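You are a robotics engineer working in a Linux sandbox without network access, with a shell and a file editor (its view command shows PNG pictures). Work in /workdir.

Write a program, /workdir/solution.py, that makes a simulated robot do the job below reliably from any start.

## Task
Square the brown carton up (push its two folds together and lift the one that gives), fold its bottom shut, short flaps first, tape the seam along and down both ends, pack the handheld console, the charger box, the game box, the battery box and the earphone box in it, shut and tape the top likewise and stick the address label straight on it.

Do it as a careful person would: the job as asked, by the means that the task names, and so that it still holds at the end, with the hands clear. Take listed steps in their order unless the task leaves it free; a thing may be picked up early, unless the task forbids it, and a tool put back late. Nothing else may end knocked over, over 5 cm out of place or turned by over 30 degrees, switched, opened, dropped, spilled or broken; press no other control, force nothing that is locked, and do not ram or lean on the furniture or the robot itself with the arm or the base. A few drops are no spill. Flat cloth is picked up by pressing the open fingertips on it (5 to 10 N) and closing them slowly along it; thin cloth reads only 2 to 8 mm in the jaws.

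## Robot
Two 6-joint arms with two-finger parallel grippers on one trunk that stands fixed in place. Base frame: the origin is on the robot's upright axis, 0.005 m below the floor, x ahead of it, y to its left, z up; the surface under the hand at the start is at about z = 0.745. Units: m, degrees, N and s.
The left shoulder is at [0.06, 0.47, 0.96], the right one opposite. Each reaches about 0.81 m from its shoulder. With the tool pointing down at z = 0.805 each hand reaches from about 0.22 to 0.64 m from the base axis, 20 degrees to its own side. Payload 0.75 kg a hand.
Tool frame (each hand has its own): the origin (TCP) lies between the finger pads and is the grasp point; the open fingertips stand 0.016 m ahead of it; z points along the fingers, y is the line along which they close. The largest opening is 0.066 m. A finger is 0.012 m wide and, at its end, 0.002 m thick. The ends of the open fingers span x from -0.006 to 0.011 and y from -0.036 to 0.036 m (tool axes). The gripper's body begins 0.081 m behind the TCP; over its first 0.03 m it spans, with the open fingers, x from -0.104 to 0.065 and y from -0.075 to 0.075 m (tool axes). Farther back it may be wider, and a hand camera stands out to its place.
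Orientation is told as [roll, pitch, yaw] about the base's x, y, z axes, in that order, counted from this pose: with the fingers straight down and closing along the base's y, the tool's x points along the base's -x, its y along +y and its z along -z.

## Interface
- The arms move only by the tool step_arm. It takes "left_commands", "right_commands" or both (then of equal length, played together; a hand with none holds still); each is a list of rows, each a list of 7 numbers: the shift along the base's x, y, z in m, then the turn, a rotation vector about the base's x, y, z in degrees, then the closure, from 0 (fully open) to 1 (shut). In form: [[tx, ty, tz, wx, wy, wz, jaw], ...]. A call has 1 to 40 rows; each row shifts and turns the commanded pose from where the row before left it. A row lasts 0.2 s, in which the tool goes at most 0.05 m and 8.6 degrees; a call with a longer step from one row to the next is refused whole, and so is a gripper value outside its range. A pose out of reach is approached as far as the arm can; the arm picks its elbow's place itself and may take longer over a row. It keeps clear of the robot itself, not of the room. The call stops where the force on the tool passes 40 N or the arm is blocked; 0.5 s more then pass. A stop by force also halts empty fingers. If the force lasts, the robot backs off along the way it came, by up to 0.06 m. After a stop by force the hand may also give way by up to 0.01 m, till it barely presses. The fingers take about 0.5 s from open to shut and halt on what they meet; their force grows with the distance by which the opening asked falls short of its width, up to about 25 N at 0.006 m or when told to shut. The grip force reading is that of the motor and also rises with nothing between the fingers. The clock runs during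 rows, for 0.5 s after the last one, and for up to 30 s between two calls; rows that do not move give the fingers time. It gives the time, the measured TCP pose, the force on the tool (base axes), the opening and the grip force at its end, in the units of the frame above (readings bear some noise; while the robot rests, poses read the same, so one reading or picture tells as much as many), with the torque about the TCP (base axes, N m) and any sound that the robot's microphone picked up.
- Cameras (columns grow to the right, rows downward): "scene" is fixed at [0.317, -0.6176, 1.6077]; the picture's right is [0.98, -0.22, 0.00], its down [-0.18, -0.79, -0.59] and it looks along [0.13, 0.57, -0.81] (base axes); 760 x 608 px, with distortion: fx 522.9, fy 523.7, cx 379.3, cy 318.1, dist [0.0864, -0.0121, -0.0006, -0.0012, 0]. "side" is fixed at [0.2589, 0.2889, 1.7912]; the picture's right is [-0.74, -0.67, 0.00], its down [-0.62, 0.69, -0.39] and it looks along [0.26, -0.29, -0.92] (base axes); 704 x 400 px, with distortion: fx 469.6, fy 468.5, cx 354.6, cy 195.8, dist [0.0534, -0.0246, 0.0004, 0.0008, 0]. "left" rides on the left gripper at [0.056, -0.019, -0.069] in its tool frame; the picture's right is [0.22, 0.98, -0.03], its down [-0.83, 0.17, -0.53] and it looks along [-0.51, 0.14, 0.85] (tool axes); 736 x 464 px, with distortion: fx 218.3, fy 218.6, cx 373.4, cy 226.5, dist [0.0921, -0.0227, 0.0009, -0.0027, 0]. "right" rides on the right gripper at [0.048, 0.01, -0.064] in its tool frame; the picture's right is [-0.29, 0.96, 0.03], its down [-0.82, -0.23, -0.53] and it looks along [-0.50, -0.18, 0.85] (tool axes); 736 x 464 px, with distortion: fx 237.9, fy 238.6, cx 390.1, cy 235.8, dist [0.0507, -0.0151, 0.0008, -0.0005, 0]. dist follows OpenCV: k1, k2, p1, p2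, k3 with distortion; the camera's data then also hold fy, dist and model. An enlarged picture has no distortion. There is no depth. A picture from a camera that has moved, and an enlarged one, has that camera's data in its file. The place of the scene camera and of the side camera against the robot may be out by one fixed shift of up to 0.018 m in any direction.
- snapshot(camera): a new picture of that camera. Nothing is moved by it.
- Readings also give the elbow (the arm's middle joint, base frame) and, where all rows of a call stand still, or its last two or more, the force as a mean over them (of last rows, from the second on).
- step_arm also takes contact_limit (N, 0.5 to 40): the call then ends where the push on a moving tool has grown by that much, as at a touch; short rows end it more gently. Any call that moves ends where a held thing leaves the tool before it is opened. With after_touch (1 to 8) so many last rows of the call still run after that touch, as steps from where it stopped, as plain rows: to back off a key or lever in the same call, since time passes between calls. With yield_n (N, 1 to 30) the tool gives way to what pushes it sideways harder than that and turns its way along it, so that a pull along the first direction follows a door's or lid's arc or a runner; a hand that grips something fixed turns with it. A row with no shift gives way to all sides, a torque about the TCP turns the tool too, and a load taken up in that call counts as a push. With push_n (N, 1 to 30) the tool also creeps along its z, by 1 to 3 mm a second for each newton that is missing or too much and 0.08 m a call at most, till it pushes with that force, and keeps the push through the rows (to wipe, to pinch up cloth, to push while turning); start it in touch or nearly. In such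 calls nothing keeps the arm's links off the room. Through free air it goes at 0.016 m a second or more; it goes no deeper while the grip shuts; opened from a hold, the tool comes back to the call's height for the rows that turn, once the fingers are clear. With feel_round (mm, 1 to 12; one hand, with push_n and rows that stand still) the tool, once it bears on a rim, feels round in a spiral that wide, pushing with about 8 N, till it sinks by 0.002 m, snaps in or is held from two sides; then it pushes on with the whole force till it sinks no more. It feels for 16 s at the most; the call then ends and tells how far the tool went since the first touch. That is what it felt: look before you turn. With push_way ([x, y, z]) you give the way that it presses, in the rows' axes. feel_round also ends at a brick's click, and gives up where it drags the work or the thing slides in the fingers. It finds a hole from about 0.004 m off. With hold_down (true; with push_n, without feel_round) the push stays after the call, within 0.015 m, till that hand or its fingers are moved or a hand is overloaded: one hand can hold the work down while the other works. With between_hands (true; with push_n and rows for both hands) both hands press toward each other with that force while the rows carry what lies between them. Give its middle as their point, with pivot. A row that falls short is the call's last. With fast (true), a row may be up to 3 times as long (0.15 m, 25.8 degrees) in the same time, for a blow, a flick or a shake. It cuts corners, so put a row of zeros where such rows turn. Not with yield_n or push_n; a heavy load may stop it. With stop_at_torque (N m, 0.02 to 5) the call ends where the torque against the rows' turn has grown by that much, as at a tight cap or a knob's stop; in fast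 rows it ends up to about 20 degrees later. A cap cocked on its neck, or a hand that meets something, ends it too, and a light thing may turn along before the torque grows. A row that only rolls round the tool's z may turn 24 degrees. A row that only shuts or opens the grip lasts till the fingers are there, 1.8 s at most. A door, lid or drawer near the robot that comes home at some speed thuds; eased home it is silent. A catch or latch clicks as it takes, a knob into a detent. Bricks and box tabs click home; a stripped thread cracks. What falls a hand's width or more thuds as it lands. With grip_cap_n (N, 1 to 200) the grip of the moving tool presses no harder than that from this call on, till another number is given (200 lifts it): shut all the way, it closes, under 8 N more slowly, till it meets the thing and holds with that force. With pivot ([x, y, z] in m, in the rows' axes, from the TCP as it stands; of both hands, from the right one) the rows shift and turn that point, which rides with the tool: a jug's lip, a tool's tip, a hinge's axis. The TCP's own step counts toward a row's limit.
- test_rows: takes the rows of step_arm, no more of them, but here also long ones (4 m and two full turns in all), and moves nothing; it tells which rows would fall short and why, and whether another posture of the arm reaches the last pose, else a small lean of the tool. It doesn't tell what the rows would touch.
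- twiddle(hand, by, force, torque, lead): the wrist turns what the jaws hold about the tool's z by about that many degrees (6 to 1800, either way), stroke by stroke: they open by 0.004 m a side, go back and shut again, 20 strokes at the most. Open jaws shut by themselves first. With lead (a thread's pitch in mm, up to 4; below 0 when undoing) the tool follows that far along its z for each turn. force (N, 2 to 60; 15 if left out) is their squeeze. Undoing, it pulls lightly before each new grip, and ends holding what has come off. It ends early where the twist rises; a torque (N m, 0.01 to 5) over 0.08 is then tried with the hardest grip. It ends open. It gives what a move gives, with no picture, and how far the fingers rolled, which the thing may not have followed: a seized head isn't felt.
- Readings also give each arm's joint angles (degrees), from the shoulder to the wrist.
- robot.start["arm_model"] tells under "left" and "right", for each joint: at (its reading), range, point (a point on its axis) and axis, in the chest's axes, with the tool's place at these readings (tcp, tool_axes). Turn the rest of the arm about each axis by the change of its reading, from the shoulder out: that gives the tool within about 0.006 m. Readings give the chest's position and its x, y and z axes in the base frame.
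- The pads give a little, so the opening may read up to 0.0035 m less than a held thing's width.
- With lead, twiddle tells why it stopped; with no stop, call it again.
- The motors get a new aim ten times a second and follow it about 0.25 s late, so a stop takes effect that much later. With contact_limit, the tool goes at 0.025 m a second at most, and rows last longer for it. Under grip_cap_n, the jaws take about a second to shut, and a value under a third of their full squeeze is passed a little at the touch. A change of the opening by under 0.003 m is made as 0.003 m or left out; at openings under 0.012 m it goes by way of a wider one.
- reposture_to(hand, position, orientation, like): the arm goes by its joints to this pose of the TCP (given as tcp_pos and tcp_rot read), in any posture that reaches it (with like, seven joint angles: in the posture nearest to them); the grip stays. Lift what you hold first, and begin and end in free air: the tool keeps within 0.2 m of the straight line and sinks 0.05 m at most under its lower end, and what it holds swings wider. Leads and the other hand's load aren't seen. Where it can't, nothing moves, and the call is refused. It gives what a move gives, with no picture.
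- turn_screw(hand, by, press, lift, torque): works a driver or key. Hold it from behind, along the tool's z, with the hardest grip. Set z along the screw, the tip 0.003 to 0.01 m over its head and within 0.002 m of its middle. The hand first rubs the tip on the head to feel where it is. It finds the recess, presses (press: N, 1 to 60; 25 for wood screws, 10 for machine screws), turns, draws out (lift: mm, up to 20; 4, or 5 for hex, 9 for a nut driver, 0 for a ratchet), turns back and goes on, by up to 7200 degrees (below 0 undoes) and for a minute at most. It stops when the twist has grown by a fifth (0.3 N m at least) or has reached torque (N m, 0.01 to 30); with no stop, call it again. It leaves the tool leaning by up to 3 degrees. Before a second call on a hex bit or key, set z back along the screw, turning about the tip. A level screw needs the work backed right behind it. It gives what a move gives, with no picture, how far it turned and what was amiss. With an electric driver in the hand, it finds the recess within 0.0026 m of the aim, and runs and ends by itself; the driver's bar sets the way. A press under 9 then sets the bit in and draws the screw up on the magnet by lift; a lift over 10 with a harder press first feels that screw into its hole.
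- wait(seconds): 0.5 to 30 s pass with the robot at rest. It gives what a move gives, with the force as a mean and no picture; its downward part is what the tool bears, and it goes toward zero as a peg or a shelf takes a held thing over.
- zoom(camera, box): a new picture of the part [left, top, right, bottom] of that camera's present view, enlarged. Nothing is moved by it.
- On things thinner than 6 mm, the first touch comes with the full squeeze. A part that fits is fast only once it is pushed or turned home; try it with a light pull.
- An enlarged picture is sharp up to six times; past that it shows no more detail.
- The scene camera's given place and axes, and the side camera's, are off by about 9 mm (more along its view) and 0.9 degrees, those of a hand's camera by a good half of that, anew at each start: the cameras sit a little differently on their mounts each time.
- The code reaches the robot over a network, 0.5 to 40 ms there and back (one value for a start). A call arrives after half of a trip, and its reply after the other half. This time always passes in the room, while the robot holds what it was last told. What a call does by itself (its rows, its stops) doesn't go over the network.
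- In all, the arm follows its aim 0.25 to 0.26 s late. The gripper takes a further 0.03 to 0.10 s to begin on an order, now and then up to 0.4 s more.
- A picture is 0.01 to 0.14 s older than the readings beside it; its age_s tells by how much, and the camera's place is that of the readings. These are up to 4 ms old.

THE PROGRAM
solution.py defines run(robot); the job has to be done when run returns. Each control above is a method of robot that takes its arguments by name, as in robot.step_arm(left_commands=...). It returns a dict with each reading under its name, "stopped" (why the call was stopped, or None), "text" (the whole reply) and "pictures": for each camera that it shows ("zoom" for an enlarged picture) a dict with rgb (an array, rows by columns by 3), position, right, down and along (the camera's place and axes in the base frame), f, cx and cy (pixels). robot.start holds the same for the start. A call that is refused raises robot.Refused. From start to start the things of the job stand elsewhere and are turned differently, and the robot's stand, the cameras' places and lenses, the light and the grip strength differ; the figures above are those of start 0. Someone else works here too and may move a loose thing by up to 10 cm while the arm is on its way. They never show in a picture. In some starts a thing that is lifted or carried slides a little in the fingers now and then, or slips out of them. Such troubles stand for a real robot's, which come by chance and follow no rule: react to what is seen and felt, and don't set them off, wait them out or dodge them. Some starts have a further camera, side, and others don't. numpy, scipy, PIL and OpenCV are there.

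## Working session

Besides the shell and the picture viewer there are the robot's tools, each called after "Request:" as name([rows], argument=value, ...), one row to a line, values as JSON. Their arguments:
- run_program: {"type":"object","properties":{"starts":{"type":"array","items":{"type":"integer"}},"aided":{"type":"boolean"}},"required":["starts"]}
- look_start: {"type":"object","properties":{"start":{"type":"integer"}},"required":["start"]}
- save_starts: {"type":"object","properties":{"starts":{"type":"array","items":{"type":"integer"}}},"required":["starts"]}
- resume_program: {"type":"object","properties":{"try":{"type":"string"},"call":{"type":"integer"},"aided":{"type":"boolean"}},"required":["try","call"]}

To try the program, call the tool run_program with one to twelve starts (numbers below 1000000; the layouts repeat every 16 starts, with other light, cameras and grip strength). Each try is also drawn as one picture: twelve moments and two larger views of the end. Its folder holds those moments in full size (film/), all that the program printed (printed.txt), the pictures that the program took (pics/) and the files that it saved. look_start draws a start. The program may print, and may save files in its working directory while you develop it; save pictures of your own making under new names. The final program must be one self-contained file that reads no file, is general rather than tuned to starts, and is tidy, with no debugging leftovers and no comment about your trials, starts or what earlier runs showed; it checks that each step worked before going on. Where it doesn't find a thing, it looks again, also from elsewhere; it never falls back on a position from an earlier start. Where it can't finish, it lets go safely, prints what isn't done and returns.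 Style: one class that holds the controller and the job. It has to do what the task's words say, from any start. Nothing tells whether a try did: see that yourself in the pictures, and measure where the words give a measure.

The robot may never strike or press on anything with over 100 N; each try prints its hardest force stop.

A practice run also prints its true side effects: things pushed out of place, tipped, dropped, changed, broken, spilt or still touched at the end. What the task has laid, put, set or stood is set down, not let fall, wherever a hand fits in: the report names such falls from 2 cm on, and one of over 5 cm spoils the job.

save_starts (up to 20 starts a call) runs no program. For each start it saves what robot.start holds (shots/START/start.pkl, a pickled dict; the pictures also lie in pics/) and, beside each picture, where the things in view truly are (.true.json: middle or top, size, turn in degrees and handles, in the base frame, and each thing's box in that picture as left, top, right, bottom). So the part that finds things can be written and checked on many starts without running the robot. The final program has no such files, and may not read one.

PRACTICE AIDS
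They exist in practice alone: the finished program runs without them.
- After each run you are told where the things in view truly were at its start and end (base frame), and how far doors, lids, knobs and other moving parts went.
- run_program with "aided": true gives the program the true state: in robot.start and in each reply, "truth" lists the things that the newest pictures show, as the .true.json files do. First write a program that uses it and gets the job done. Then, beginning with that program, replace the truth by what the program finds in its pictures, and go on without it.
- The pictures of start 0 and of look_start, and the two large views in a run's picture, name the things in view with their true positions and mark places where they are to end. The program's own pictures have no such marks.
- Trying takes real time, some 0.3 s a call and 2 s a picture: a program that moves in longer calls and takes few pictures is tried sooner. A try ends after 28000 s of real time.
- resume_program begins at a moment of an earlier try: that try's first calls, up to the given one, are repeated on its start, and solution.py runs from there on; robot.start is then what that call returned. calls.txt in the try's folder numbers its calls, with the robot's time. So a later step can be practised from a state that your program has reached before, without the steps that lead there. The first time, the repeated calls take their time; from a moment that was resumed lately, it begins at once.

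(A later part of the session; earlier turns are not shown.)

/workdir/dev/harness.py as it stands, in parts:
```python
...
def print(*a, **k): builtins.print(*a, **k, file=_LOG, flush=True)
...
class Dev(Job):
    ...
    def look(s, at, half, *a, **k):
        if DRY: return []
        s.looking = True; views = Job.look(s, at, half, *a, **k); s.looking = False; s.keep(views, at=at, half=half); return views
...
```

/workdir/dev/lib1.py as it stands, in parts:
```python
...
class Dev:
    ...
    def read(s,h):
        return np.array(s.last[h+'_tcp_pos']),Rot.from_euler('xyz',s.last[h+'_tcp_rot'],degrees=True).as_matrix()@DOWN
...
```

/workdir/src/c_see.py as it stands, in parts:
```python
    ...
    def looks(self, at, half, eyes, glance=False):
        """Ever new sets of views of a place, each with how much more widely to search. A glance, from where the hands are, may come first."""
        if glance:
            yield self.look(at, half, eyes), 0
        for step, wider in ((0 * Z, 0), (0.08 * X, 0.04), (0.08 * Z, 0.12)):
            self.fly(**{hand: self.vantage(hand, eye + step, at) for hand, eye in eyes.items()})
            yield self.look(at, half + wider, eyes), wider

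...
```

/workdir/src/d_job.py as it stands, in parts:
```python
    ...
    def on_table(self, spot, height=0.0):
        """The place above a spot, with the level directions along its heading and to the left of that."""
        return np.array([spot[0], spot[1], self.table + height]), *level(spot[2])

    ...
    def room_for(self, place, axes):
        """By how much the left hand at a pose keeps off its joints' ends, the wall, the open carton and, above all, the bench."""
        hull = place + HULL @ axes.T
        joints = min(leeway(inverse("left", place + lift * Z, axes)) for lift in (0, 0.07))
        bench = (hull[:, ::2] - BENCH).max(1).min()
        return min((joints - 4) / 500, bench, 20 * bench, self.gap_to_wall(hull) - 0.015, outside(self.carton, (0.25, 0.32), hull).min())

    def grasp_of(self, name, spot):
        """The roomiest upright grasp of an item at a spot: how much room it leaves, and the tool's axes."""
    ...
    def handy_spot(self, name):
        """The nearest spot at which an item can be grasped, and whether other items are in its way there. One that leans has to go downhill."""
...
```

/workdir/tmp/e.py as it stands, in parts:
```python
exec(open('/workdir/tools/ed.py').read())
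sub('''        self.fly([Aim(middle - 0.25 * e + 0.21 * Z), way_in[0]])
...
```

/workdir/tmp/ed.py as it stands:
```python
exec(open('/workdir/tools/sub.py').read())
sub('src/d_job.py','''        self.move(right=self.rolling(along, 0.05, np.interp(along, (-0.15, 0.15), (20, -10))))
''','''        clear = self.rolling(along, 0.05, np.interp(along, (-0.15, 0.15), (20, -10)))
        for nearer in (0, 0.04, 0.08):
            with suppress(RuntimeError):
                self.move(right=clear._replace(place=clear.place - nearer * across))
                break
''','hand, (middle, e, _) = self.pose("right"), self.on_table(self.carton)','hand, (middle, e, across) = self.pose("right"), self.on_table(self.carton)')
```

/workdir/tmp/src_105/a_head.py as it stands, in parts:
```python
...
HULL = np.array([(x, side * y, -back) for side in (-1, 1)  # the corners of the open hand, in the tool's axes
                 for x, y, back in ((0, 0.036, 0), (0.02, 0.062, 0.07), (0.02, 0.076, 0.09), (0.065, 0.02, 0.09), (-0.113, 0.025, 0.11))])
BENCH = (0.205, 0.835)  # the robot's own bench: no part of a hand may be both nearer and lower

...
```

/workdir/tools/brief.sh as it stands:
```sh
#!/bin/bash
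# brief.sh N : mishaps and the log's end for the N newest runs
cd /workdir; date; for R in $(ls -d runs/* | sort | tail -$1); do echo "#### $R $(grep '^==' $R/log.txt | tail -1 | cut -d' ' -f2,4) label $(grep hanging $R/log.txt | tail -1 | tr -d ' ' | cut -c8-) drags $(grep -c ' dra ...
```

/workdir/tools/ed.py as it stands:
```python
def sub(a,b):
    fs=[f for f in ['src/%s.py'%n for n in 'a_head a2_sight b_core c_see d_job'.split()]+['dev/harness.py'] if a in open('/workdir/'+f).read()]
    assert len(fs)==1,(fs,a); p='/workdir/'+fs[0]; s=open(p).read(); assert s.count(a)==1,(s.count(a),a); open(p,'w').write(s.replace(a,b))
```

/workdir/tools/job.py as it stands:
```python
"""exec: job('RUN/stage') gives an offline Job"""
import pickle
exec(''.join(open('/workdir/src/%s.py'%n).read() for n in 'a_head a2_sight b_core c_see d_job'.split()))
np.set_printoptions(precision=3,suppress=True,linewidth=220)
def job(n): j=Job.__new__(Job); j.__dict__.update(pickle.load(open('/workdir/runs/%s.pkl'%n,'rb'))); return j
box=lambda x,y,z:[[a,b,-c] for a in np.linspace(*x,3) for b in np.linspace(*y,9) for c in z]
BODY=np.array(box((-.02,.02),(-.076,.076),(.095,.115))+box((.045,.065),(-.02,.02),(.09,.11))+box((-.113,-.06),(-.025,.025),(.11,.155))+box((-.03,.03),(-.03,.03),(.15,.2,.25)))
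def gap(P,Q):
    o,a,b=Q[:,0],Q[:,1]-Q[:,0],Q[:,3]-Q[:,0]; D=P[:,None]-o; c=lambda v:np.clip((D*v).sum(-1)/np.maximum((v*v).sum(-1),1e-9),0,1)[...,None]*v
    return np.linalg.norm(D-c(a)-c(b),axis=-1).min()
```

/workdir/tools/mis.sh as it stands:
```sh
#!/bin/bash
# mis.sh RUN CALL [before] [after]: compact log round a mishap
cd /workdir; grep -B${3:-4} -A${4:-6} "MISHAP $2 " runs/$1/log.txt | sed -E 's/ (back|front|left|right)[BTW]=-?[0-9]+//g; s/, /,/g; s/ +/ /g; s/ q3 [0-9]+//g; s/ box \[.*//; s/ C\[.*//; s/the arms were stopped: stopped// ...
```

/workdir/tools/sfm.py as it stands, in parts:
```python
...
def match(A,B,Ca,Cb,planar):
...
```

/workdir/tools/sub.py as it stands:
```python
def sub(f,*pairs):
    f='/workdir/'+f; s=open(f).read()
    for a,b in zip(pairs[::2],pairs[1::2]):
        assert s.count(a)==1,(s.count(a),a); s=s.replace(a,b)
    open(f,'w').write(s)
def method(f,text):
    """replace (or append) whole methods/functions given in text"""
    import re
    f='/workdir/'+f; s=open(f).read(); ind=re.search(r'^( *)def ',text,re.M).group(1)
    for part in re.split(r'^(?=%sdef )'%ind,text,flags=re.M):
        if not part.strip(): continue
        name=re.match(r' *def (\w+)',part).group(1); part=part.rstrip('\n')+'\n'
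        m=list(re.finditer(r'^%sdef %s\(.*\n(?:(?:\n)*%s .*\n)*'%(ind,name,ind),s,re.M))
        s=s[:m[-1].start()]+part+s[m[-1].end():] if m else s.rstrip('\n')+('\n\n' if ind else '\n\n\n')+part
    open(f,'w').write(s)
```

Request:
run_program(starts=[92,62,63,65,71,72], aided=true)

```text
start 92: the program ran to its end; ended at 1000 s after 683 calls; force stops 0; side effects: none; picture: runs/106_start92/film.png
truly, at the start (base frame, m): brown carton middle [0.41, 0.163, 0.746], turned -71.0 degrees; handheld console middle [0.452, 0.543, 0.762], turned -89.0 degrees; brown carton inside top [0.368, 0.148, 0.822], turned -71.0 degrees; charger box middle [0.362, 0.587, 0.768], turned -131.0 degrees; game box middle [0.354, 0.485, 0.76], turned 161.0 degrees; battery box middle [0.258, 0.606, 0.761], turned -165.0 degrees; earphone box middle [0.245, 0.485, 0.764], turned 23.0 degrees; address label middle [0.408, -0.341, 0.827], turned -72.0 degrees; brown carton back bottom flap middle [0.376, -0.008, 0.755], turned to 0.0 degrees (shut 90.0, open 0.0); brown carton right bottom flap middle [0.391, -0.04, 0.748], turned to -0.0 degrees (shut 90.0, open 0.0); brown carton back wall middle [0.46, 0.021, 0.755], turned to 178.0 degrees (shut 90.0, open 0.0); brown carton right wall middle [0.471, -0.012, 0.748], turned to 2.0 degrees (shut 90.0, open 0.0); brown carton front bottom flap middle [0.326, 0.133, 0.746], turned to 0.0 degrees (shut 90.0, open 0.0); brown carton left bottom flap middle [0.318, 0.168, 0.752], turned to 0.0 degrees (shut 90.0, open 0.0); brown carton left wall middle [0.399, 0.196, 0.752], turned to 2.0 degrees (shut 90.0, open 0.0); brown carton back top flap middle [0.543, 0.05, 0.755], turned to 0.0 degrees (shut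 90.0, open 0.0)
truly, at the end (base frame, m): brown carton middle [0.501, 0.049, 0.796], turned -92.0 degrees; handheld console middle [0.424, 0.118, 0.761], turned -2.0 degrees; brown carton inside top [0.424, 0.052, 0.752], turned -92.0 degrees; charger box middle [0.393, 0.049, 0.764], turned -2.0 degrees; game box middle [0.443, -0.024, 0.76], turned 178.0 degrees; battery box middle [0.463, 0.05, 0.757], turned 177.0 degrees; earphone box middle [0.245, 0.485, 0.764], turned 23.0 degrees; address label middle [0.408, -0.341, 0.827], turned -72.0 degrees; brown carton right top flap middle [0.42, -0.061, 0.881], turned to -0.0 degrees (shut 90.0, open 0.0); brown carton back top flap middle [0.313, 0.054, 0.865], turned to -61.5 degrees (shut 90.0, open 0.0); brown carton right wall middle [0.419, -0.061, 0.796], turned to 89.1 degrees (shut 90.0, open 0.0); black job board middle [0.349, 0.531, 0.748], turned 93.0 degrees; red tape gun middle [0.44, -0.207, 0.781], turned 7.0 degrees; label feeder middle [0.433, -0.333, 0.789], turned -72.0 degrees; brown carton left top flap middle [0.428, 0.163, 0.881], turned to 0.0 degrees (shut 90.0, open 0.0); cream job board middle [0.452, -0.265, 0.748], turned -72.0 degrees
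truly, parts that move: brown carton back bottom flap turns from 90 (shut) to 0 (open) degrees: 0 at the start, -2.6 to 90.3 on the way, 90.2 at the end; brown carton right bottom flap turns from 90 (shut) to 0 (open) degrees: -0 at the start, -0 to 141.1 on the way, 89.9 at the end; brown carton back wall turns from 90 (shut) to 0 (open) degrees: 178 at the start, 45 to 178 on the way, 90.9 at the end; brown carton right wall turns from 90 (shut) to 0 (open) degrees: 2 at the start, 2 to 135 on the way, 89.1 at the end; brown carton front bottom flap turns from 90 (shut) to 0 (open) degrees: 0 at the start, 0 to 90.3 on the way, 90.2 at the end; brown carton left bottom flap turns from 90 (shut) to 0 (open) degrees: 0 at the start, 0 to 141.7 on the way, 89.9 at the end; brown carton left wall turns from 90 (shut) to 0 (open) degrees: 2 at the start, 2 to 89.6 on the way, 89.1 at the end; brown carton back top flap turns from 90 (shut) to 0 (open) degrees: 0 at the start, -104.2 to 1.4 on the way, -61.5 at the end

start 62: the program ran to its end; ended at 989 s after 556 calls; force stops 0; side effects: none; picture: runs/106_start62/film.png
truly, at the start (base frame, m): brown carton middle [0.462, 0.116, 0.737], turned -96.0 degrees; handheld console middle [0.514, 0.419, 0.753], turned -110.0 degrees; brown carton inside top [0.418, 0.121, 0.814], turned -96.0 degrees; charger box middle [0.588, 0.404, 0.762], turned 67.0 degrees; game box middle [0.607, 0.512, 0.753], turned 5.0 degrees; battery box middle [0.705, 0.376, 0.754], turned 57.0 degrees; earphone box middle [0.705, 0.504, 0.758], turned 64.0 degrees; address label middle [0.341, -0.365, 0.819], turned -101.0 degrees; brown carton back bottom flap middle [0.358, -0.023, 0.746], turned to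 0.0 degrees (shut 90.0, open 0.0); brown carton right bottom flap middle [0.358, -0.059, 0.74], turned to -0.0 degrees (shut 90.0, open 0.0); brown carton back wall middle [0.446, -0.033, 0.746], turned to 178.0 degrees (shut 90.0, open 0.0); brown carton right wall middle [0.442, -0.068, 0.74], turned to 2.0 degrees (shut 90.0, open 0.0); brown carton front bottom flap middle [0.374, 0.126, 0.737], turned to 0.0 degrees (shut 90.0, open 0.0); brown carton left bottom flap middle [0.382, 0.16, 0.744], turned to 0.0 degrees (shut 90.0, open 0.0); brown carton back top flap middle [0.534, -0.043, 0.746], turned to 0.0 degrees (shut 90.0, open 0.0); brown carton left wall middle [0.466, 0.151, 0.744], turned to 2.0 degrees (shut 90.0, open 0.0)
truly, at the end (base frame, m): brown carton middle [0.509, 0.041, 0.788], turned -67.0 degrees; handheld console middle [0.41, 0.075, 0.753], turned -158.0 degrees; brown carton inside top [0.439, 0.01, 0.743], turned -67.0 degrees; charger box middle [0.408, -0.004, 0.757], turned 23.0 degrees; game box middle [0.486, -0.048, 0.752], turned 21.0 degrees; battery box middle [0.476, 0.026, 0.75], turned 23.0 degrees; earphone box middle [0.472, 0.024, 0.775], turned -156.0 degrees; address label middle [0.414, -0.001, 0.84], turned -156.0 degrees; brown carton left top flap middle [0.41, 0.077, 0.835], turned to 90.0 degrees (shut 90.0, open 0.0); brown carton left wall middle [0.394, 0.112, 0.788], turned to 89.5 degrees (shut 90.0, open 0.0); brown carton back top flap middle [0.404, -0.006, 0.838], turned to 90.3 degrees (shut 90.0, open 0.0); brown carton front top flap middle [0.474, 0.026, 0.838], turned to 90.2 degrees (shut 90.0, open 0.0); brown carton back wall middle [0.369, -0.021, 0.788], turned to 90.5 degrees (shut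 90.0, open 0.0); brown carton left bottom flap middle [0.41, 0.077, 0.741], turned to 89.7 degrees (shut 90.0, open 0.0); brown carton right top flap middle [0.468, -0.058, 0.835], turned to 90.0 degrees (shut 90.0, open 0.0); label feeder middle [0.365, -0.371, 0.781], turned -100.0 degrees
truly, parts that move: brown carton back bottom flap turns from 90 (shut) to 0 (open) degrees: 0 at the start, -2.6 to 90.3 on the way, 90 at the end; brown carton right bottom flap turns from 90 (shut) to 0 (open) degrees: -0 at the start, -0 to 140.7 on the way, 89.7 at the end; brown carton back wall turns from 90 (shut) to 0 (open) degrees: 178 at the start, 45 to 178 on the way, 90.5 at the end; brown carton right wall turns from 90 (shut) to 0 (open) degrees: 2 at the start, 2 to 135 on the way, 89.5 at the end; brown carton front bottom flap turns from 90 (shut) to 0 (open) degrees: 0 at the start, 0 to 90.3 on the way, 90 at the end; brown carton left bottom flap turns from 90 (shut) to 0 (open) degrees: 0 at the start, 0 to 141.5 on the way, 89.7 at the end; brown carton back top flap turns from 90 (shut) to 0 (open) degrees: 0 at the start, -104.4 to 90.3 on the way, 90.3 at the end; brown carton left wall turns from 90 (shut) to 0 (open) degrees: 2 at the start, 2 to 90.2 on the way, 89.5 at the end

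start 63: the program ran to its end; ended at 947 s after 525 calls; force stops 0; side effects: battery box was let fall 3 cm into its place; picture: runs/106_start63/film.png
truly, at the start (base frame, m): brown carton middle [0.497, 0.157, 0.744], turned -90.0 degrees; handheld console middle [0.388, 0.399, 0.76], turned 83.0 degrees; brown carton inside top [0.453, 0.157, 0.821], turned -90.0 degrees; charger box middle [0.508, 0.376, 0.767], turned -102.0 degrees; game box middle [0.46, 0.48, 0.759], turned 156.0 degrees; battery box middle [0.622, 0.388, 0.76], turned 178.0 degrees; earphone box middle [0.575, 0.475, 0.763], turned -55.0 degrees; address label middle [0.415, -0.35, 0.826], turned -85.0 degrees; red plug middle [0.54, -0.707, 0.748], turned -38.0 degrees; label feeder middle [0.441, -0.347, 0.788], turned -85.0 degrees; black plug middle [0.595, -0.696, 0.748], turned 27.0 degrees; yellow plug middle [0.62, -0.674, 0.748], turned -1.0 degrees; white plug middle [0.673, -0.685, 0.748], turned -24.0 degrees; cream job board middle [0.474, -0.286, 0.746], turned -85.0 degrees; black job board middle [0.505, 0.437, 0.746], turned -73.0 degrees; brown carton left bottom flap middle [0.412, 0.192, 0.751], turned to 0.0 degrees (shut 90.0, open 0.0)
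truly, at the end (base frame, m): brown carton middle [0.51, 0.045, 0.795], turned -67.0 degrees; handheld console middle [0.414, 0.078, 0.759], turned 21.0 degrees; brown carton inside top [0.439, 0.015, 0.75], turned -67.0 degrees; charger box middle [0.411, 0.001, 0.762], turned -157.0 degrees; game box middle [0.491, -0.043, 0.758], turned -159.0 degrees; battery box middle [0.473, 0.028, 0.755], turned -158.0 degrees; earphone box middle [0.478, 0.027, 0.777], turned -68.0 degrees; address label middle [0.412, 0.006, 0.847], turned -157.0 degrees; brown carton left top flap middle [0.411, 0.082, 0.842], turned to 89.9 degrees (shut 90.0, open 0.0); brown carton left wall middle [0.396, 0.117, 0.795], turned to 89.1 degrees (shut 90.0, open 0.0); brown carton back top flap middle [0.404, -0.002, 0.845], turned to 90.2 degrees (shut 90.0, open 0.0); brown carton front top flap middle [0.475, 0.03, 0.845], turned to 90.2 degrees (shut 90.0, open 0.0); brown carton back wall middle [0.369, -0.016, 0.795], turned to 90.9 degrees (shut 90.0, open 0.0); brown carton left bottom flap middle [0.411, 0.082, 0.748], turned to 89.7 degrees (shut 90.0, open 0.0); brown carton right top flap middle [0.468, -0.054, 0.842], turned to 89.9 degrees (shut 90.0, open 0.0); brown carton back bottom flap middle [0.404, -0.002, 0.744], turned to 90.0 degrees (shut 90.0, open 0.0)
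truly, parts that move: brown carton left bottom flap turns from 90 (shut) to 0 (open) degrees: 0 at the start, 0 to 141.1 on the way, 89.7 at the end; brown carton front bottom flap turns from 90 (shut) to 0 (open) degrees: 0 at the start, 0 to 90.3 on the way, 90 at the end; brown carton left wall turns from 90 (shut) to 0 (open) degrees: 2 at the start, 2 to 89.6 on the way, 89.1 at the end; brown carton left top flap turns from 90 (shut) to 0 (open) degrees: 0 at the start, 0 to 141.4 on the way, 89.9 at the end; brown carton right bottom flap turns from 90 (shut) to 0 (open) degrees: -0 at the start, -0 to 140.9 on the way, 89.7 at the end; brown carton back bottom flap turns from 90 (shut) to 0 (open) degrees: 0 at the start, -2.5 to 90.3 on the way, 90 at the end; brown carton right wall turns from 90 (shut) to 0 (open) degrees: 2 at the start, 2 to 135 on the way, 89.1 at the end; brown carton front top flap turns from 90 (shut) to 0 (open) degrees: 0 at the start, -106 to 90.3 on the way, 90.2 at the end

start 65: the program ran to its end; ended at 958 s after 547 calls; force stops 0; side effects: none; picture: runs/106_start65/film.png
truly, at the start (base frame, m): brown carton middle [0.496, 0.059, 0.737], turned -115.0 degrees; handheld console middle [0.456, 0.378, 0.753], turned 21.0 degrees; brown carton inside top [0.456, 0.078, 0.813], turned -115.0 degrees; charger box middle [0.499, 0.296, 0.76], turned 163.0 degrees; game box middle [0.57, 0.385, 0.752], turned 83.0 degrees; battery box middle [0.623, 0.263, 0.753], turned 15.0 degrees; earphone box middle [0.651, 0.373, 0.756], turned 165.0 degrees; address label middle [0.408, -0.4, 0.818], turned -96.0 degrees; brown carton back bottom flap middle [0.352, -0.039, 0.746], turned to 0.0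 degrees (shut 90.0, open 0.0); brown carton right bottom flap middle [0.34, -0.072, 0.739], turned to -0.0 degrees (shut 90.0, open 0.0); brown carton back wall middle [0.432, -0.076, 0.746], turned to 178.0 degrees (shut 90.0, open 0.0); brown carton right wall middle [0.417, -0.108, 0.739], turned to 2.0 degrees (shut 90.0, open 0.0); brown carton front bottom flap middle [0.415, 0.097, 0.737], turned to 0.0 degrees (shut 90.0, open 0.0); brown carton back top flap middle [0.513, -0.114, 0.746], turned to 0.0 degrees (shut 90.0, open 0.0); brown carton left bottom flap middle [0.434, 0.127, 0.743], turned to 0.0 degrees (shut 90.0, open 0.0); black job board middle [0.568, 0.354, 0.739], turned -117.0 degrees
truly, at the end (base frame, m): brown carton middle [0.517, 0.038, 0.787], turned -67.0 degrees; handheld console middle [0.421, 0.074, 0.752], turned 22.0 degrees; brown carton inside top [0.447, 0.009, 0.743], turned -67.0 degrees; charger box middle [0.417, -0.007, 0.756], turned -158.0 degrees; game box middle [0.494, -0.049, 0.751], turned 20.0 degrees; battery box middle [0.481, 0.025, 0.749], turned 23.0 degrees; earphone box middle [0.479, 0.023, 0.772], turned -158.0 degrees; address label middle [0.422, -0.001, 0.84], turned -157.0 degrees; brown carton left top flap middle [0.418, 0.076, 0.834], turned to 90.0 degrees (shut 90.0, open 0.0); brown carton left wall middle [0.403, 0.111, 0.787], turned to 89.7 degrees (shut 90.0, open 0.0); brown carton back top flap middle [0.411, -0.007, 0.838], turned to 90.3 degrees (shut 90.0, open 0.0); brown carton front top flap middle [0.482, 0.023, 0.838], turned to 90.2 degrees (shut 90.0, open 0.0); brown carton back wall middle [0.376, -0.022, 0.787], turned to 90.3 degrees (shut 90.0, open 0.0); brown carton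 left bottom flap middle [0.418, 0.076, 0.74], turned to 89.7 degrees (shut 90.0, open 0.0); brown carton right top flap middle [0.475, -0.06, 0.834], turned to 90.0 degrees (shut 90.0, open 0.0); brown carton back bottom flap middle [0.411, -0.007, 0.737], turned to 90.0 degrees (shut 90.0, open 0.0)
truly, parts that move: brown carton back bottom flap turns from 90 (shut) to 0 (open) degrees: 0 at the start, -2.8 to 90.3 on the way, 90 at the end; brown carton right bottom flap turns from 90 (shut) to 0 (open) degrees: -0 at the start, -0 to 140.4 on the way, 89.7 at the end; brown carton back wall turns from 90 (shut) to 0 (open) degrees: 178 at the start, 45 to 178 on the way, 90.3 at the end; brown carton right wall turns from 90 (shut) to 0 (open) degrees: 2 at the start, 2 to 135 on the way, 89.7 at the end; brown carton front bottom flap turns from 90 (shut) to 0 (open) degrees: 0 at the start, -1.2 to 90.3 on the way, 90 at the end; brown carton back top flap turns from 90 (shut) to 0 (open) degrees: 0 at the start, -103.7 to 90.3 on the way, 90.3 at the end; brown carton left bottom flap turns from 90 (shut) to 0 (open) degrees: 0 at the start, 0 to 140.6 on the way, 89.7 at the end; brown carton right top flap turns from 90 (shut) to 0 (open) degrees: -0 at the start, -0 to 140.3 on the way, 90 at the end

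start 71: the program ran to its end; ended at 1004 s after 563 calls; force stops 0; side effects: none; picture: runs/106_start71/film.png
truly, at the start (base frame, m): brown carton middle [0.51, 0.07, 0.742], turned -101.0 degrees; handheld console middle [0.452, 0.36, 0.757], turned -81.0 degrees; brown carton inside top [0.466, 0.079, 0.818], turned -101.0 degrees; charger box middle [0.537, 0.267, 0.765], turned -8.0 degrees; game box middle [0.545, 0.402, 0.757], turned -137.0 degrees; battery box middle [0.629, 0.257, 0.758], turned 106.0 degrees; earphone box middle [0.669, 0.34, 0.761], turned 43.0 degrees; address label middle [0.345, -0.392, 0.823], turned -92.0 degrees; brown carton back bottom flap middle [0.393, -0.059, 0.751], turned to 0.0 degrees (shut 90.0, open 0.0); brown carton right bottom flap middle [0.39, -0.094, 0.744], turned to -0.0 degrees (shut 90.0, open 0.0); brown carton back wall middle [0.48, -0.077, 0.751], turned to 178.0 degrees (shut 90.0, open 0.0); brown carton front bottom flap middle [0.423, 0.088, 0.742], turned to 0.0 degrees (shut 90.0, open 0.0); brown carton right wall middle [0.473, -0.111, 0.744], turned to 2.0 degrees (shut 90.0, open 0.0); brown carton left bottom flap middle [0.433, 0.121, 0.748], turned to 0.0 degrees (shut 90.0, open 0.0); brown carton left wall middle [0.517, 0.105, 0.748], turned to 2.0 degrees (shut 90.0, open 0.0); brown carton back top flap middle [0.567, -0.094, 0.751], turned to 0.0 degrees (shut 90.0, open 0.0)
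truly, at the end (base frame, m): brown carton middle [0.506, 0.042, 0.792], turned -67.0 degrees; handheld console middle [0.408, 0.075, 0.756], turned 23.0 degrees; brown carton inside top [0.435, 0.012, 0.748], turned -67.0 degrees; charger box middle [0.405, -0.003, 0.761], turned 23.0 degrees; game box middle [0.483, -0.049, 0.756], turned -158.0 degrees; battery box middle [0.466, 0.025, 0.754], turned 22.0 degrees; earphone box middle [0.468, 0.026, 0.778], turned 113.0 degrees; address label middle [0.411, -0.002, 0.845], turned -156.0 degrees; brown carton left top flap middle [0.406, 0.079, 0.839], turned to 89.9 degrees (shut 90.0, open 0.0); brown carton left wall middle [0.391, 0.114, 0.792], turned to 89.5 degrees (shut 90.0, open 0.0); brown carton back top flap middle [0.4, -0.005, 0.843], turned to 90.3 degrees (shut 90.0, open 0.0); brown carton front top flap middle [0.47, 0.027, 0.843], turned to 90.2 degrees (shut 90.0, open 0.0); brown carton back wall middle [0.365, -0.02, 0.792], turned to 90.5 degrees (shut 90.0, open 0.0); brown carton left bottom flap middle [0.406, 0.079, 0.745], turned to 89.7 degrees (shut 90.0, open 0.0); brown carton right top flap middle [0.464, -0.057, 0.839], turned to 89.9 degrees (shut 90.0, open 0.0); label feeder middle [0.37, -0.392, 0.785], turned -93.0 degrees
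truly, parts that move: brown carton back bottom flap turns from 90 (shut) to 0 (open) degrees: 0 at the start, -3 to 90.3 on the way, 90 at the end; brown carton right bottom flap turns from 90 (shut) to 0 (open) degrees: -0 at the start, -0 to 140.8 on the way, 89.7 at the end; brown carton back wall turns from 90 (shut) to 0 (open) degrees: 178 at the start, 45 to 178 on the way, 90.5 at the end; brown carton front bottom flap turns from 90 (shut) to 0 (open) degrees: 0 at the start, -0.6 to 90.3 on the way, 90 at the end; brown carton right wall turns from 90 (shut) to 0 (open) degrees: 2 at the start, 2 to 135 on the way, 89.5 at the end; brown carton left bottom flap turns from 90 (shut) to 0 (open) degrees: 0 at the start, 0 to 140.8 on the way, 89.7 at the end; brown carton left wall turns from 90 (shut) to 0 (open) degrees: 2 at the start, 2 to 90.6 on the way, 89.5 at the end; brown carton back top flap turns from 90 (shut) to 0 (open) degrees: 0 at the start, -103.7 to 90.3 on the way, 90.3 at the end

start 72: the program ran to its end; ended at 972 s after 543 calls; force stops 0; side effects: none; picture: runs/106_start72/film.png
truly, at the start (base frame, m): brown carton middle [0.452, 0.12, 0.748], turned -93.0 degrees; handheld console middle [0.583, 0.411, 0.764], turned -120.0 degrees; brown carton inside top [0.407, 0.122, 0.825], turned -93.0 degrees; charger box middle [0.527, 0.51, 0.771], turned -109.0 degrees; game box middle [0.475, 0.414, 0.763], turned -74.0 degrees; battery box middle [0.435, 0.529, 0.764], turned 3.0 degrees; earphone box middle [0.363, 0.417, 0.767], turned -28.0 degrees; address label middle [0.435, -0.358, 0.83], turned -85.0 degrees; brown carton back bottom flap middle [0.354, -0.025, 0.757], turned to 0.0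 degrees (shut 90.0, open 0.0); brown carton back wall middle [0.443, -0.03, 0.757], turned to 178.0 degrees (shut 90.0, open 0.0); brown carton front bottom flap middle [0.363, 0.125, 0.748], turned to 0.0 degrees (shut 90.0, open 0.0); brown carton left bottom flap middle [0.369, 0.16, 0.755], turned to 0.0 degrees (shut 90.0, open 0.0); brown carton back top flap middle [0.531, -0.035, 0.757], turned to 0.0 degrees (shut 90.0, open 0.0); black job board middle [0.473, 0.452, 0.751], turned 72.0 degrees; brown carton left wall middle [0.454, 0.155, 0.755], turned to 2.0 degrees (shut 90.0, open 0.0); brown carton front top flap middle [0.54, 0.114, 0.748], turned to 0.0 degrees (shut 90.0, open 0.0)
truly, at the end (base frame, m): brown carton middle [0.512, 0.041, 0.799], turned -68.0 degrees; handheld console middle [0.421, 0.073, 0.764], turned -160.0 degrees; brown carton inside top [0.441, 0.012, 0.754], turned -68.0 degrees; charger box middle [0.413, -0.003, 0.767], turned -158.0 degrees; game box middle [0.488, -0.05, 0.763], turned 20.0 degrees; battery box middle [0.479, 0.026, 0.76], turned 22.0 degrees; earphone box middle [0.478, 0.027, 0.783], turned 23.0 degrees; address label middle [0.418, -0.002, 0.851], turned -158.0 degrees; brown carton left top flap middle [0.414, 0.08, 0.846], turned to 90.0 degrees (shut 90.0, open 0.0); brown carton left wall middle [0.399, 0.115, 0.799], turned to 89.5 degrees (shut 90.0, open 0.0); brown carton back top flap middle [0.406, -0.004, 0.849], turned to 90.3 degrees (shut 90.0, open 0.0); brown carton front top flap middle [0.477, 0.027, 0.849], turned to 90.3 degrees (shut 90.0, open 0.0); brown carton back wall middle [0.37, -0.018, 0.799], turned to 90.5 degrees (shut 90.0, open 0.0); brown carton left bottom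 flap middle [0.414, 0.08, 0.752], turned to 89.7 degrees (shut 90.0, open 0.0); brown carton right top flap middle [0.469, -0.057, 0.846], turned to 90.0 degrees (shut 90.0, open 0.0); brown carton back bottom flap middle [0.406, -0.004, 0.748], turned to 90.0 degrees (shut 90.0, open 0.0)
truly, parts that move: brown carton back bottom flap turns from 90 (shut) to 0 (open) degrees: 0 at the start, -2.8 to 90.3 on the way, 90 at the end; brown carton back wall turns from 90 (shut) to 0 (open) degrees: 178 at the start, 45 to 178 on the way, 90.5 at the end; brown carton front bottom flap turns from 90 (shut) to 0 (open) degrees: 0 at the start, 0 to 90.3 on the way, 90 at the end; brown carton left bottom flap turns from 90 (shut) to 0 (open) degrees: 0 at the start, 0 to 142 on the way, 89.7 at the end; brown carton back top flap turns from 90 (shut) to 0 (open) degrees: 0 at the start, -103.3 to 90.3 on the way, 90.3 at the end; brown carton left wall turns from 90 (shut) to 0 (open) degrees: 2 at the start, 2 to 90.1 on the way, 89.5 at the end; brown carton front top flap turns from 90 (shut) to 0 (open) degrees: 0 at the start, -108.9 to 90.3 on the way, 90.3 at the end; brown carton left top flap turns from 90 (shut) to 0 (open) degrees: 0 at the start, 0 to 141.7 on the way, 90 at the end
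```

```bash
cd /workdir && tools/brief.sh 6 | cut -c1-220
```

```text
#### runs/106_start62 end 556 label [1.2,1.6,0.4][-1,1,0][0.67]#85 drags 2 tapes 2
#### runs/106_start63 end 525 label [-0.3,2.7,-0.1][-3,7,1][0.68]#75 drags 0 tapes 2
#### runs/106_start65 end 547 label [1.5,2.5,0.1][6,4,0][0.7]#84 drags 2 tapes 2
#### runs/106_start71 end 563 label [2.1,-0.6,1.3][-3,0,1][0.5]#86 drags 2 tapes 2
#### runs/106_start72 end 543 label [2.5,-2.2,-0.4][2,-1,0][0.7]#80 drags 0 tapes 2
pack MISHAP 280 the left hand has missed the charger box
#### runs/106_start92 pack 265 label  drags 0 tapes 1
pack !! 364 ["left hand out of reach, approached as far as the arm can: row 2 (row 2: the arm would meet the robot's body; short by 0.005 m and 0.0 degrees)"]
pack MISHAP 364 the arms were stopped: left hand out of reach, approached as far as the arm can: row 2 (row 2: the arm would meet the robot's body; short by 0.005 m and 0
pack !! 387 ["left hand out of reach, approached as far as the arm can: row 2 (row 2: the arm would meet the robot's body; short by 0.008 m and 0.0 degrees)"]
pack MISHAP 387 the arms were stopped: left hand out of reach, approached as far as the arm can: row 2 (row 2: the arm would meet the robot's body; short by 0.008 m and 0
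pack !! 410 ["left hand out of reach, approached as far as the arm can: row 2 (row 2: the arm would meet the robot's body; short by 0.005 m and 0.0 degrees)"]
pack MISHAP 410 the arms were stopped: left hand out of reach, approached as far as the arm can: row 2 (row 2: the arm would meet the robot's body; short by 0.005 m and 0
pack !! 433 ["left hand out of reach, approached as far as the arm can: row 2 (row 2: the arm would meet the robot's body; short by 0.004 m and 0.0 degrees)"]
pack MISHAP 433 the arms were stopped: left hand out of reach, approached as far as the arm can: row 2 (row 2: the arm would meet the robot's body; short by 0.004 m and 0
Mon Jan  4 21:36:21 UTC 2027
```

```bash
cd /workdir && tools/mis.sh 106_start92 364 9 3 | cut -c1-220; grep -n "^36[1-4]" runs/106_start92/calls.txt | cut -c1-400; grep -h "robot's body" runs/{072_start12,072_start5,081_start3,082_start3,044_start9,102_start49}/log.txt | grep '!!' | cut -c1-200; grep -n "item ear\|pick ear" -A6 runs/087_start12/log.txt | cut -c1-160 | head -20
```

```text
 356 l [377,363,1036] err [-4,-3,1] F [0,0,0] w65.8/0
 358 l [380,470,1036] err [0,1,1] F [0,-1,-1] w65.8/0
 item battery
 items ear[-2,2,0,-2] [0.21,0.58] #55
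 inside bat[4,38,15]/0
 362 l [245,487,823] err [2,0,-1] F [1,0,-3] w65.8/0
 item earphone
 !! 364 ["left hand out of reach,approached as far as the arm can: row 2 (row 2: the arm would meet the robot's body; short by 0.005 m and 0.0 degrees)"]
 364 l [244,486,799] err [2,0,6] F [-1,-1,-3] w65.8/0
 MISHAP 364 the arms were stopped: left hand out of reach,approached as far as the arm can: row 2 (row 2: the arm would meet the robot's body; short by 0.005 m and 0.0 degrees)
 364 l [244,486,799] err [0,0,0] F [1,0,0] w65.8/0 r [327,-174,1053] err [0,-1,5] F [0,0,1] w65.8/0
 367 l [244,486,799] err [0,0,0] F [3,0,0] w65.8/0
 368 l [247,486,870] err [-2,0,-2] F [-1,0,-1] w65.8/0
361:361 630.0 s zoom
362:362 636.5 s step_arm
363:363 636.5 s snapshot
364:364 637.5 s step_arm
  !! 82 None ["left hand out of reach, approached as far as the arm can: row 21 (row 21: the arm would meet the robot's body; short by 0.036 m and 0.0 degrees)"]
  !! 78 None ["left hand out of reach, approached as far as the arm can: row 22 (row 22: the arm would meet the robot's body; short by 0.006 m and 0.0 degrees)"]
  !! 442 None ["right hand out of reach, approached as far as the arm can: row 18 (row 18: the arm would meet the robot's body; short by 0.007 m and 0.0 degrees)"]
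  !! 79 None ["left hand out of reach, approached as far as the arm can: row 2 (row 2: the arm would meet the robot's body; short by 0.007 m and 0.0 degrees)"]
  !! 101 ["left hand out of reach, approached as far as the arm can: row 5 (row 5: the arm would meet the robot's body; short by 0.004 m and 0.0 degrees)"]
253:  item earphone box [242, 487, 23, 97, 7] [-3, 3, 0, -3] [0.68]
254-   379 l [242, 487, 792] err [0, 0, -1] F [1, -1, -2] w65.7/0 q3 155 backT=-64 backW=91 rightW=88 C[506, 44, 796] -95/90
255-   380 l [242, 486, 758] err [0, -1, 0] F [1, -1, -3] w65.7/0 q3 156 backT=-64 backW=91 rightW=88 C[506, 44, 796] -95/90
256-   381 l [241, 486, 757] err [-1, -1, -1] F [0, -1, -4] w48.2/12 q3 156 backT=-64 backW=91 rightW=88 C[506, 44, 796] -95/90
257-  clasp the earphone box [50.5, 48.2]
258-   382 l [243, 487, 822] err [1, 0, -1] F [-1, 0, 1] w48.2/11 q3 153 backT=-64 backW=91 rightW=88 C[506, 44, 796] -95/90
259-   383 l [435, 80, 962] err [1, -2, 1] F [1, 0, -1] w48.2/11 q3 63 backT=-64 backW=91 frontT=-63 leftB=89 leftW=88 rightW=88 C[506, 44, 796] -95/90
--
269:  item earphone box [470, 51, -6, 96, 20] [1, 4, 0, -5] [0.14, 0.61]
270-  items [] #65
271-  inside ear[3, 39, 37]/0
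272-== short2 call 400 t 656 cpu 48
273-   401 l [442, 197, 890] err [0, 0, -1] F [-1, 0, -1] w66.0/0 q3 108 r [419, -91, 891] err [0, 1, -1] F [0, 0, -1] w66.0/0 q3 112 backT=-64 leftB=89 leftW=8
274-   402 l [442, 140, 897] err [5, 5, 3] F [1, 6, 1] w66.0/0 q3 105 r [425, -32, 894] err [1, -2, 0] F [-2, -4, -1] w66.0/0 q3 103 backT=-64 frontT=-63 leftB=
275-   403 l [439, 150, 900] err [1, 0, 0] F [1, 0, 0] w66.0/0 q3 106 r [422, -43, 899] err [0, 0, 0] F [0, -1, -1] w66.0/0 q3 107 backT=-64 frontT=-63 leftB=89
```

```bash
cd /workdir && cat tools/pic.py; python3 tools/pic.py 106_start92 362 1; grep -n "battery" runs/106_start63/log.txt | cut -c1-200 | head
```

```text
"""pic.py RUN CALL [n] : names of the n pictures taken from that call on"""
import sys,glob
run,call,n=sys.argv[1],int(sys.argv[2]),int((sys.argv[3:]or[1])[0])
calls=[int(l.split()[0]) for l in open(f'/workdir/runs/{run}/calls.txt') if l.split()[-1] in('snapshot','zoom')]
fs=sorted(glob.glob(f'/workdir/runs/{run}/pics/*.png'),key=lambda f:int(f.split('/')[-1].split('_')[0]))[-len(calls):]
print(*[f for c,f in zip(calls,fs) if c>=call][:n])
/workdir/runs/106_start92/pics/405_left.png
213:  item battery box [629, 381, -2, 97, 7, 0, 0, 0] [7, -7, 0, -1] [0.69]
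217:  clasp the battery box [38.8, 37.4]
229:  item battery box [455, 63, -5, 95, 34, 0, 0, 0] [-7, 1, -1, 29] [0.45]
```

```bash
cd /workdir && cat > tmp/q3.py <<'E'
exec(open('tools/job.py').read())
j=job('106_start92/pack')
for keep in (list(j.items),['earphone box','battery box'],['earphone box']):
  j.items={n:j.items[n] for n in keep}
  for n in keep:
    room,axes=j.grasp_of(n,j.items[n]); hull=j.on_table(j.items[n],.012)[0]+HULL@axes.T
    print(n,round(room,3),axes[:,0],hull[hull[:,0].argmin()],j.handy_spot(n))
E
python3 tmp/q3.py; cat > tmp/e1.py <<'E'
exec(open('tools/ed.py').read())
sub('''BENCH = (0.205, 0.835)  # the robot's own bench: no part of a hand may be both nearer and lower''','''BENCH = [(0.205, 0.835), (0.168, 0.92)]  # the robot's bench and the arms' feet on it: no part of a hand may be both nearer and lower''')
sub('''(hull[:, ::2] - BENCH).max(1).min()''','''(hull[:, None, ::2] - BENCH).max(2).min()''')
E
python3 tmp/e1.py; echo; python3 tmp/q3.py; sed -n 213,230p runs/106_start63/log.txt | cut -c1-200
```

```text
handheld console 0.039 [-0.018  1.     0.   ] [0.373 0.571 0.844] (array([  0.449,   0.552, -88.991]), False)
charger box 0.03 [ 0.631  0.775 -0.   ] [0.268 0.519 0.864] (array([ 0.359,  0.591, 50.846]), False)
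game box 0.025 [-0.945  0.328  0.   ] [0.284 0.491 0.844] (array([  0.352,   0.488, -19.119]), False)
battery box 0.005 [-0.963 -0.268  0.   ] [0.187 0.61  0.844] (array([ 0.255,  0.608, 15.567]), False)
earphone box 0.009 [ 0.92   0.392 -0.   ] [0.129 0.466 0.864] (array([ 0.243,  0.487, 23.086]), False)
earphone box 0.009 [ 0.92   0.392 -0.   ] [0.129 0.466 0.864] (array([ 0.243,  0.487, 23.086]), False)
battery box 0.005 [-0.963 -0.268  0.   ] [0.187 0.61  0.844] (array([ 0.255,  0.608, 15.567]), False)
earphone box 0.009 [ 0.92   0.392 -0.   ] [0.129 0.466 0.864] (array([ 0.243,  0.487, 23.086]), False)

handheld console 0.039 [-0.018  1.     0.   ] [0.373 0.571 0.844] (array([  0.449,   0.552, -88.991]), False)
charger box 0.03 [ 0.631  0.775 -0.   ] [0.268 0.519 0.864] (array([ 0.359,  0.591, 50.846]), False)
game box 0.025 [-0.945  0.328  0.   ] [0.284 0.491 0.844] (array([  0.352,   0.488, -19.119]), False)
battery box 0.005 [-0.963 -0.268  0.   ] [0.187 0.61  0.844] (array([ 0.255,  0.608, 15.567]), False)
earphone box -0.091 [-0.92  -0.392  0.   ] [0.176 0.48  0.844] (array([ 0.289,  0.526, 23.086]), False)
earphone box -0.091 [-0.92  -0.392  0.   ] [0.176 0.48  0.844] (array([ 0.283,  0.487, 23.086]), False)
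battery box 0.005 [-0.963 -0.268  0.   ] [0.187 0.61  0.844] (array([ 0.255,  0.608, 15.567]), False)
earphone box -0.091 [-0.92  -0.392  0.   ] [0.176 0.48  0.844] (array([ 0.283,  0.487, 23.086]), False)
  item battery box [629, 381, -2, 97, 7, 0, 0, 0] [7, -7, 0, -1] [0.69]
   334 l [630, 381, 790] err [1, 1, -1] F [-1, 0, 0] w66.1/0 q3 46 backT=-62 leftB=89 leftW=88 rightW=88 C[502, 61, 795] -94/90
   335 l [630, 380, 755] err [1, 0, 0] F [-2, 0, -1] w66.1/0 q3 47 backT=-62 leftB=89 leftW=88 rightW=88 C[502, 61, 795] -94/90
   336 l [629, 380, 753] err [0, -1, -2] F [-9, 1, -1] w37.4/12 q3 47 backT=-62 leftB=89 leftW=88 rightW=88 C[502, 61, 795] -94/90
  clasp the battery box [38.8, 37.4]
   337 l [628, 380, 820] err [-1, 0, 0] F [3, 0, -1] w37.4/12 q3 44 backT=-62 frontT=-62 leftB=89 leftW=88 rightW=88 C[502, 61, 795] -94/90
   338 l [430, 88, 957] err [-1, 0, -1] F [1, -2, 1] w37.4/12 q3 66 backT=-62 backW=91 frontT=-62 leftB=89 leftW=88 rightW=88 C[502, 61, 795] -94/90
   339 l [465, 57, 827] err [0, 1, 3] F [6, -5, 0] w37.4/13 q3 42 backB=90 backW=91 frontB=90 frontT=-62 leftB=89 leftW=88 C[502, 61, 795] -94/90
   340 l [465, 57, 787] err [0, 1, 2] F [-4, 4, 0] w37.4/13 q3 45 backB=90 backW=91 frontB=90 frontT=-62 leftB=89 leftW=88 rightB=89 rightW=88 C[502, 61, 795] -94/90
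   341 l [465, 58, 785] err [0, 1, 0] F [-5, 6, -1] w48.4/0 q3 45 backB=90 backW=91 frontB=90 frontT=-62 leftB=89 leftW=88 rightB=89 rightW=88 C[502, 61, 795] -94/90
   342 l [431, 89, 959] err [0, 1, 1] F [0, 1, -1] w48.4/0 q3 66 backT=-62 backW=91 frontT=-62 leftB=89 leftW=88 rightW=88 C[502, 61, 795] -94/90
   343 l [334, 232, 1045] err [0, 1, -1] F [1, 0, -1] w66.1/0 q3 89 r [328, -162, 1061] err [0, 0, 3] F [-2, -2, -1] w65.5/0 q3 84 backT=-62 backW=91 frontT=-62 leftW=88 rightW=88 C[502, 61, 795] -94/
  carton [429, 59, -94, 1, -2, -3, -61, -61] err [4, -5, -1, 0, -2, -3, 2, 2] [0.29] #50
   348 l [433, 108, 972] err [0, -1, 0] F [2, -1, 0] w66.1/0 q3 67 backT=-62 backW=91 frontB=90 frontT=-62 leftB=89 leftW=88 C[502, 61, 795] -94/90
   350 l [390, 365, 1033] err [-2, 1, 0] F [0, 0, -2] w66.1/0 q3 85 backT=-62 backW=91 leftW=88 rightW=88 C[502, 61, 795] -94/90
   352 l [390, 472, 1035] err [1, -1, 1] F [0, 1, -1] w66.1/0 q3 91 backT=-62 backW=91 rightW=88 C[502, 61, 795] -94/90
  item battery box [455, 63, -5, 95, 34, 0, 0, 0] [-7, 1, -1, 29] [0.45]
  items ear[7, -6, -1, 1] [0.28, 0.15, 0.57] #54
```

```bash
cd /workdir && sed -n '/== pack/,/== short2/p' runs/106_start63/log.txt | grep -E "item |inside|carton" | cut -c1-200; grep -h -A3 "^  item .*\[4[0-9][0-9], -\?[0-9]\{1,2\},\|^  item .*\[3[6-9][0-9], -\?[0-9]\{1,2\},\|^  item .*\[4[0-9][0-9], 1[0-3][0-9]," runs/10[456]_*/log.txt | grep "^  item " | awk '{$1="";print}' | sed 's/, 0, 0, 0\]/]/' | sort | awk '{print}' | cut -c1-100 | awk 'NR%1==0' | sed 's/handheld console/hc/; s/ box//' | paste - - | column -t -s$'\t' | head -50
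```

```text
  item handheld console [395, 395, 82, 95, 10, 0, 0, 0] [7, -4, -1, 1] [0.6]
  carton [430, 60, -94, 2, 1, 1, -62, -60] err [3, -4, 0, 0, 1, 1, 1, 3] [0.29] #32
  item handheld console [435, 129, -4, 95, 7, 0, 0, 0] [3, -4, 0, 0] [0.58]
  inside han[-73, -2, 17]/0
  item charger box [515, 369, 77, 95, 11, 0, 0, 0] [7, -7, -1, 2] [0.71]
  carton [429, 59, -94, 2, 0, 0, -61, -61] err [4, -5, -1, 1, 0, 0, 2, 2] [0.3] #38
  item charger box [420, 81, -6, 97, 11, 0, 0, 0] [26, 17, -2, 7] [0.35]
  inside cha[-2, -36, 20]/0
  item game box [468, 475, -24, 95, 11, 0, 0, 0] [8, -5, 0, 2] [0.65]
  carton [429, 59, -94, 2, 0, -3, -61, -61] err [4, -5, -1, 1, 0, -3, 2, 2] [0.28] #44
  item game box [449, -16, -4, 97, 3, 0, 0, 0] [4, -6, 1, -5] [0.52]
  inside gam[68, 21, 16]/0
  item battery box [629, 381, -2, 97, 7, 0, 0, 0] [7, -7, 0, -1] [0.69]
  carton [429, 59, -94, 1, -2, -3, -61, -61] err [4, -5, -1, 0, -2, -3, 2, 2] [0.29] #50
  item battery box [455, 63, -5, 95, 34, 0, 0, 0] [-7, 1, -1, 29] [0.45]
  inside bat[-6, 32, 14]/0
  item earphone box [583, 468, 35, 96, 9, 0, 0, 0] [8, -7, 0, 0] [0.67]
  carton [430, 59, -94, 1, -2, -2, -61, -61] err [4, -5, 0, 0, -2, -2, 2, 2] [0.27] #56
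  item earphone box [468, 56, -5, 94, 27, 0, 0, 0] [2, -3, -1, 4] [0.59]
  inside ear[-3, 36, 35]/0bash: column: command not found
```

```bash
cd /workdir && cat > tmp/q4.py <<'E'
import re,glob,collections
D=collections.defaultdict(list)
for f in sorted(glob.glob('runs/10[2456]_*/log.txt')):
    for l in open(f):
        m=re.match(r'  item (\w+) \w+ (\[.*?\]) (\[.*?\]) (\[.*\])',l)
        if m:
            p,e,s=map(eval,m.groups()[1:])
            if p[1]<150 and e: D[m[1]].append(f"{max(abs(e[0]),abs(e[1]))}/{max(s)}")
for k,v in D.items(): print(k,*v)
E
python3 tmp/q4.py; ls runs/106_start63/look_03[89]*; python3 tools/pic.py 106_start63 301 3; grep -n "^30[0-9] " runs/106_start63/calls.txt | tr '\n' ';'
```

```text
handheld 3/0.52 4/0.5 3/0.54 8/0.51 4/0.5 3/0.51 4/0.5 4/0.5 6/0.38 3/0.48 3/0.52 1/0.49 6/0.48 2/0.54 2/0.51 7/0.58 4/0.48 4/0.58 4/0.5 6/0.57 1/0.53 4/0.51
charger 4/0.57 5/0.53 4/0.58 7/0.56 2/0.54 2/0.53 4/0.53 5/0.59 6/0.65 3/0.53 4/0.56 0/0.57 6/0.65 2/0.62 4/0.6 6/0.65 2/0.61 26/0.35 4/0.55 5/0.62 1/0.55 6/0.62
game 4/0.52 2/0.52 5/0.55 7/0.53 2/0.57 4/0.5 3/0.53 4/0.54 6/0.52 4/0.5 3/0.52 2/0.53 5/0.56 3/0.52 6/0.52 7/0.57 4/0.55 6/0.52 5/0.49 5/0.48 1/0.53 4/0.57
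battery 2/0.55 6/0.5 4/0.5 7/0.5 2/0.52 1/0.51 2/0.45 8/0.53 2/0.49 2/0.57 3/0.5 5/0.47 2/0.53 5/0.54 3/0.55 7/0.45 4/0.49 8/0.46 1/0.5 5/0.49
earphone 2/0.57 4/0.57 5/0.57 8/0.55 3/0.52 4/0.52 4/0.55 7/0.47 1/0.55 4/0.49 1/0.55 4/0.53 1/0.51 8/0.56 4/0.5 3/0.59 3/0.49 6/0.53 2/0.52
runs/106_start63/look_038_pack.pkl
runs/106_start63/look_039_pack.pkl
/workdir/runs/106_start63/pics/341_left.png /workdir/runs/106_start63/pics/343_left.png /workdir/runs/106_start63/pics/345_left.png
300:300 541.9 s step_arm;301:301 541.9 s snapshot;302:302 544.0 s step_arm;303:303 544.0 s snapshot;304:304 545.8 s step_arm;305:305 545.8 s snapshot;306:306 545.8 s zoom;307:307 545.8 s zoom;308:308 549.6 s step_arm;309:309 549.6 s snapshot;
```

```bash
cd /workdir && cat > tmp/q5.py <<'E'
exec(open('/workdir/tools/looks.py').read())
d=look('/workdir/runs/106_start63/look_039_pack.pkl'); print([v.camera for v in d['views']], d.keys())
E
python3 tmp/q5.py; grep -n "eye_view\|def look" dev/harness.py; ls runs/106_start63/pics/341*
```

```text
['left'] dict_keys(['views', 'truth', 'ever', 'q', 'width', 'stage', 'state', 'tr', 'table', 'name'])
51:    def look(s, at, half, *a, **k):
55:    def eye_view(s, hand):
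57:        v = Job.eye_view(s, hand)
runs/106_start63/pics/341_left.json
runs/106_start63/pics/341_left.png
```

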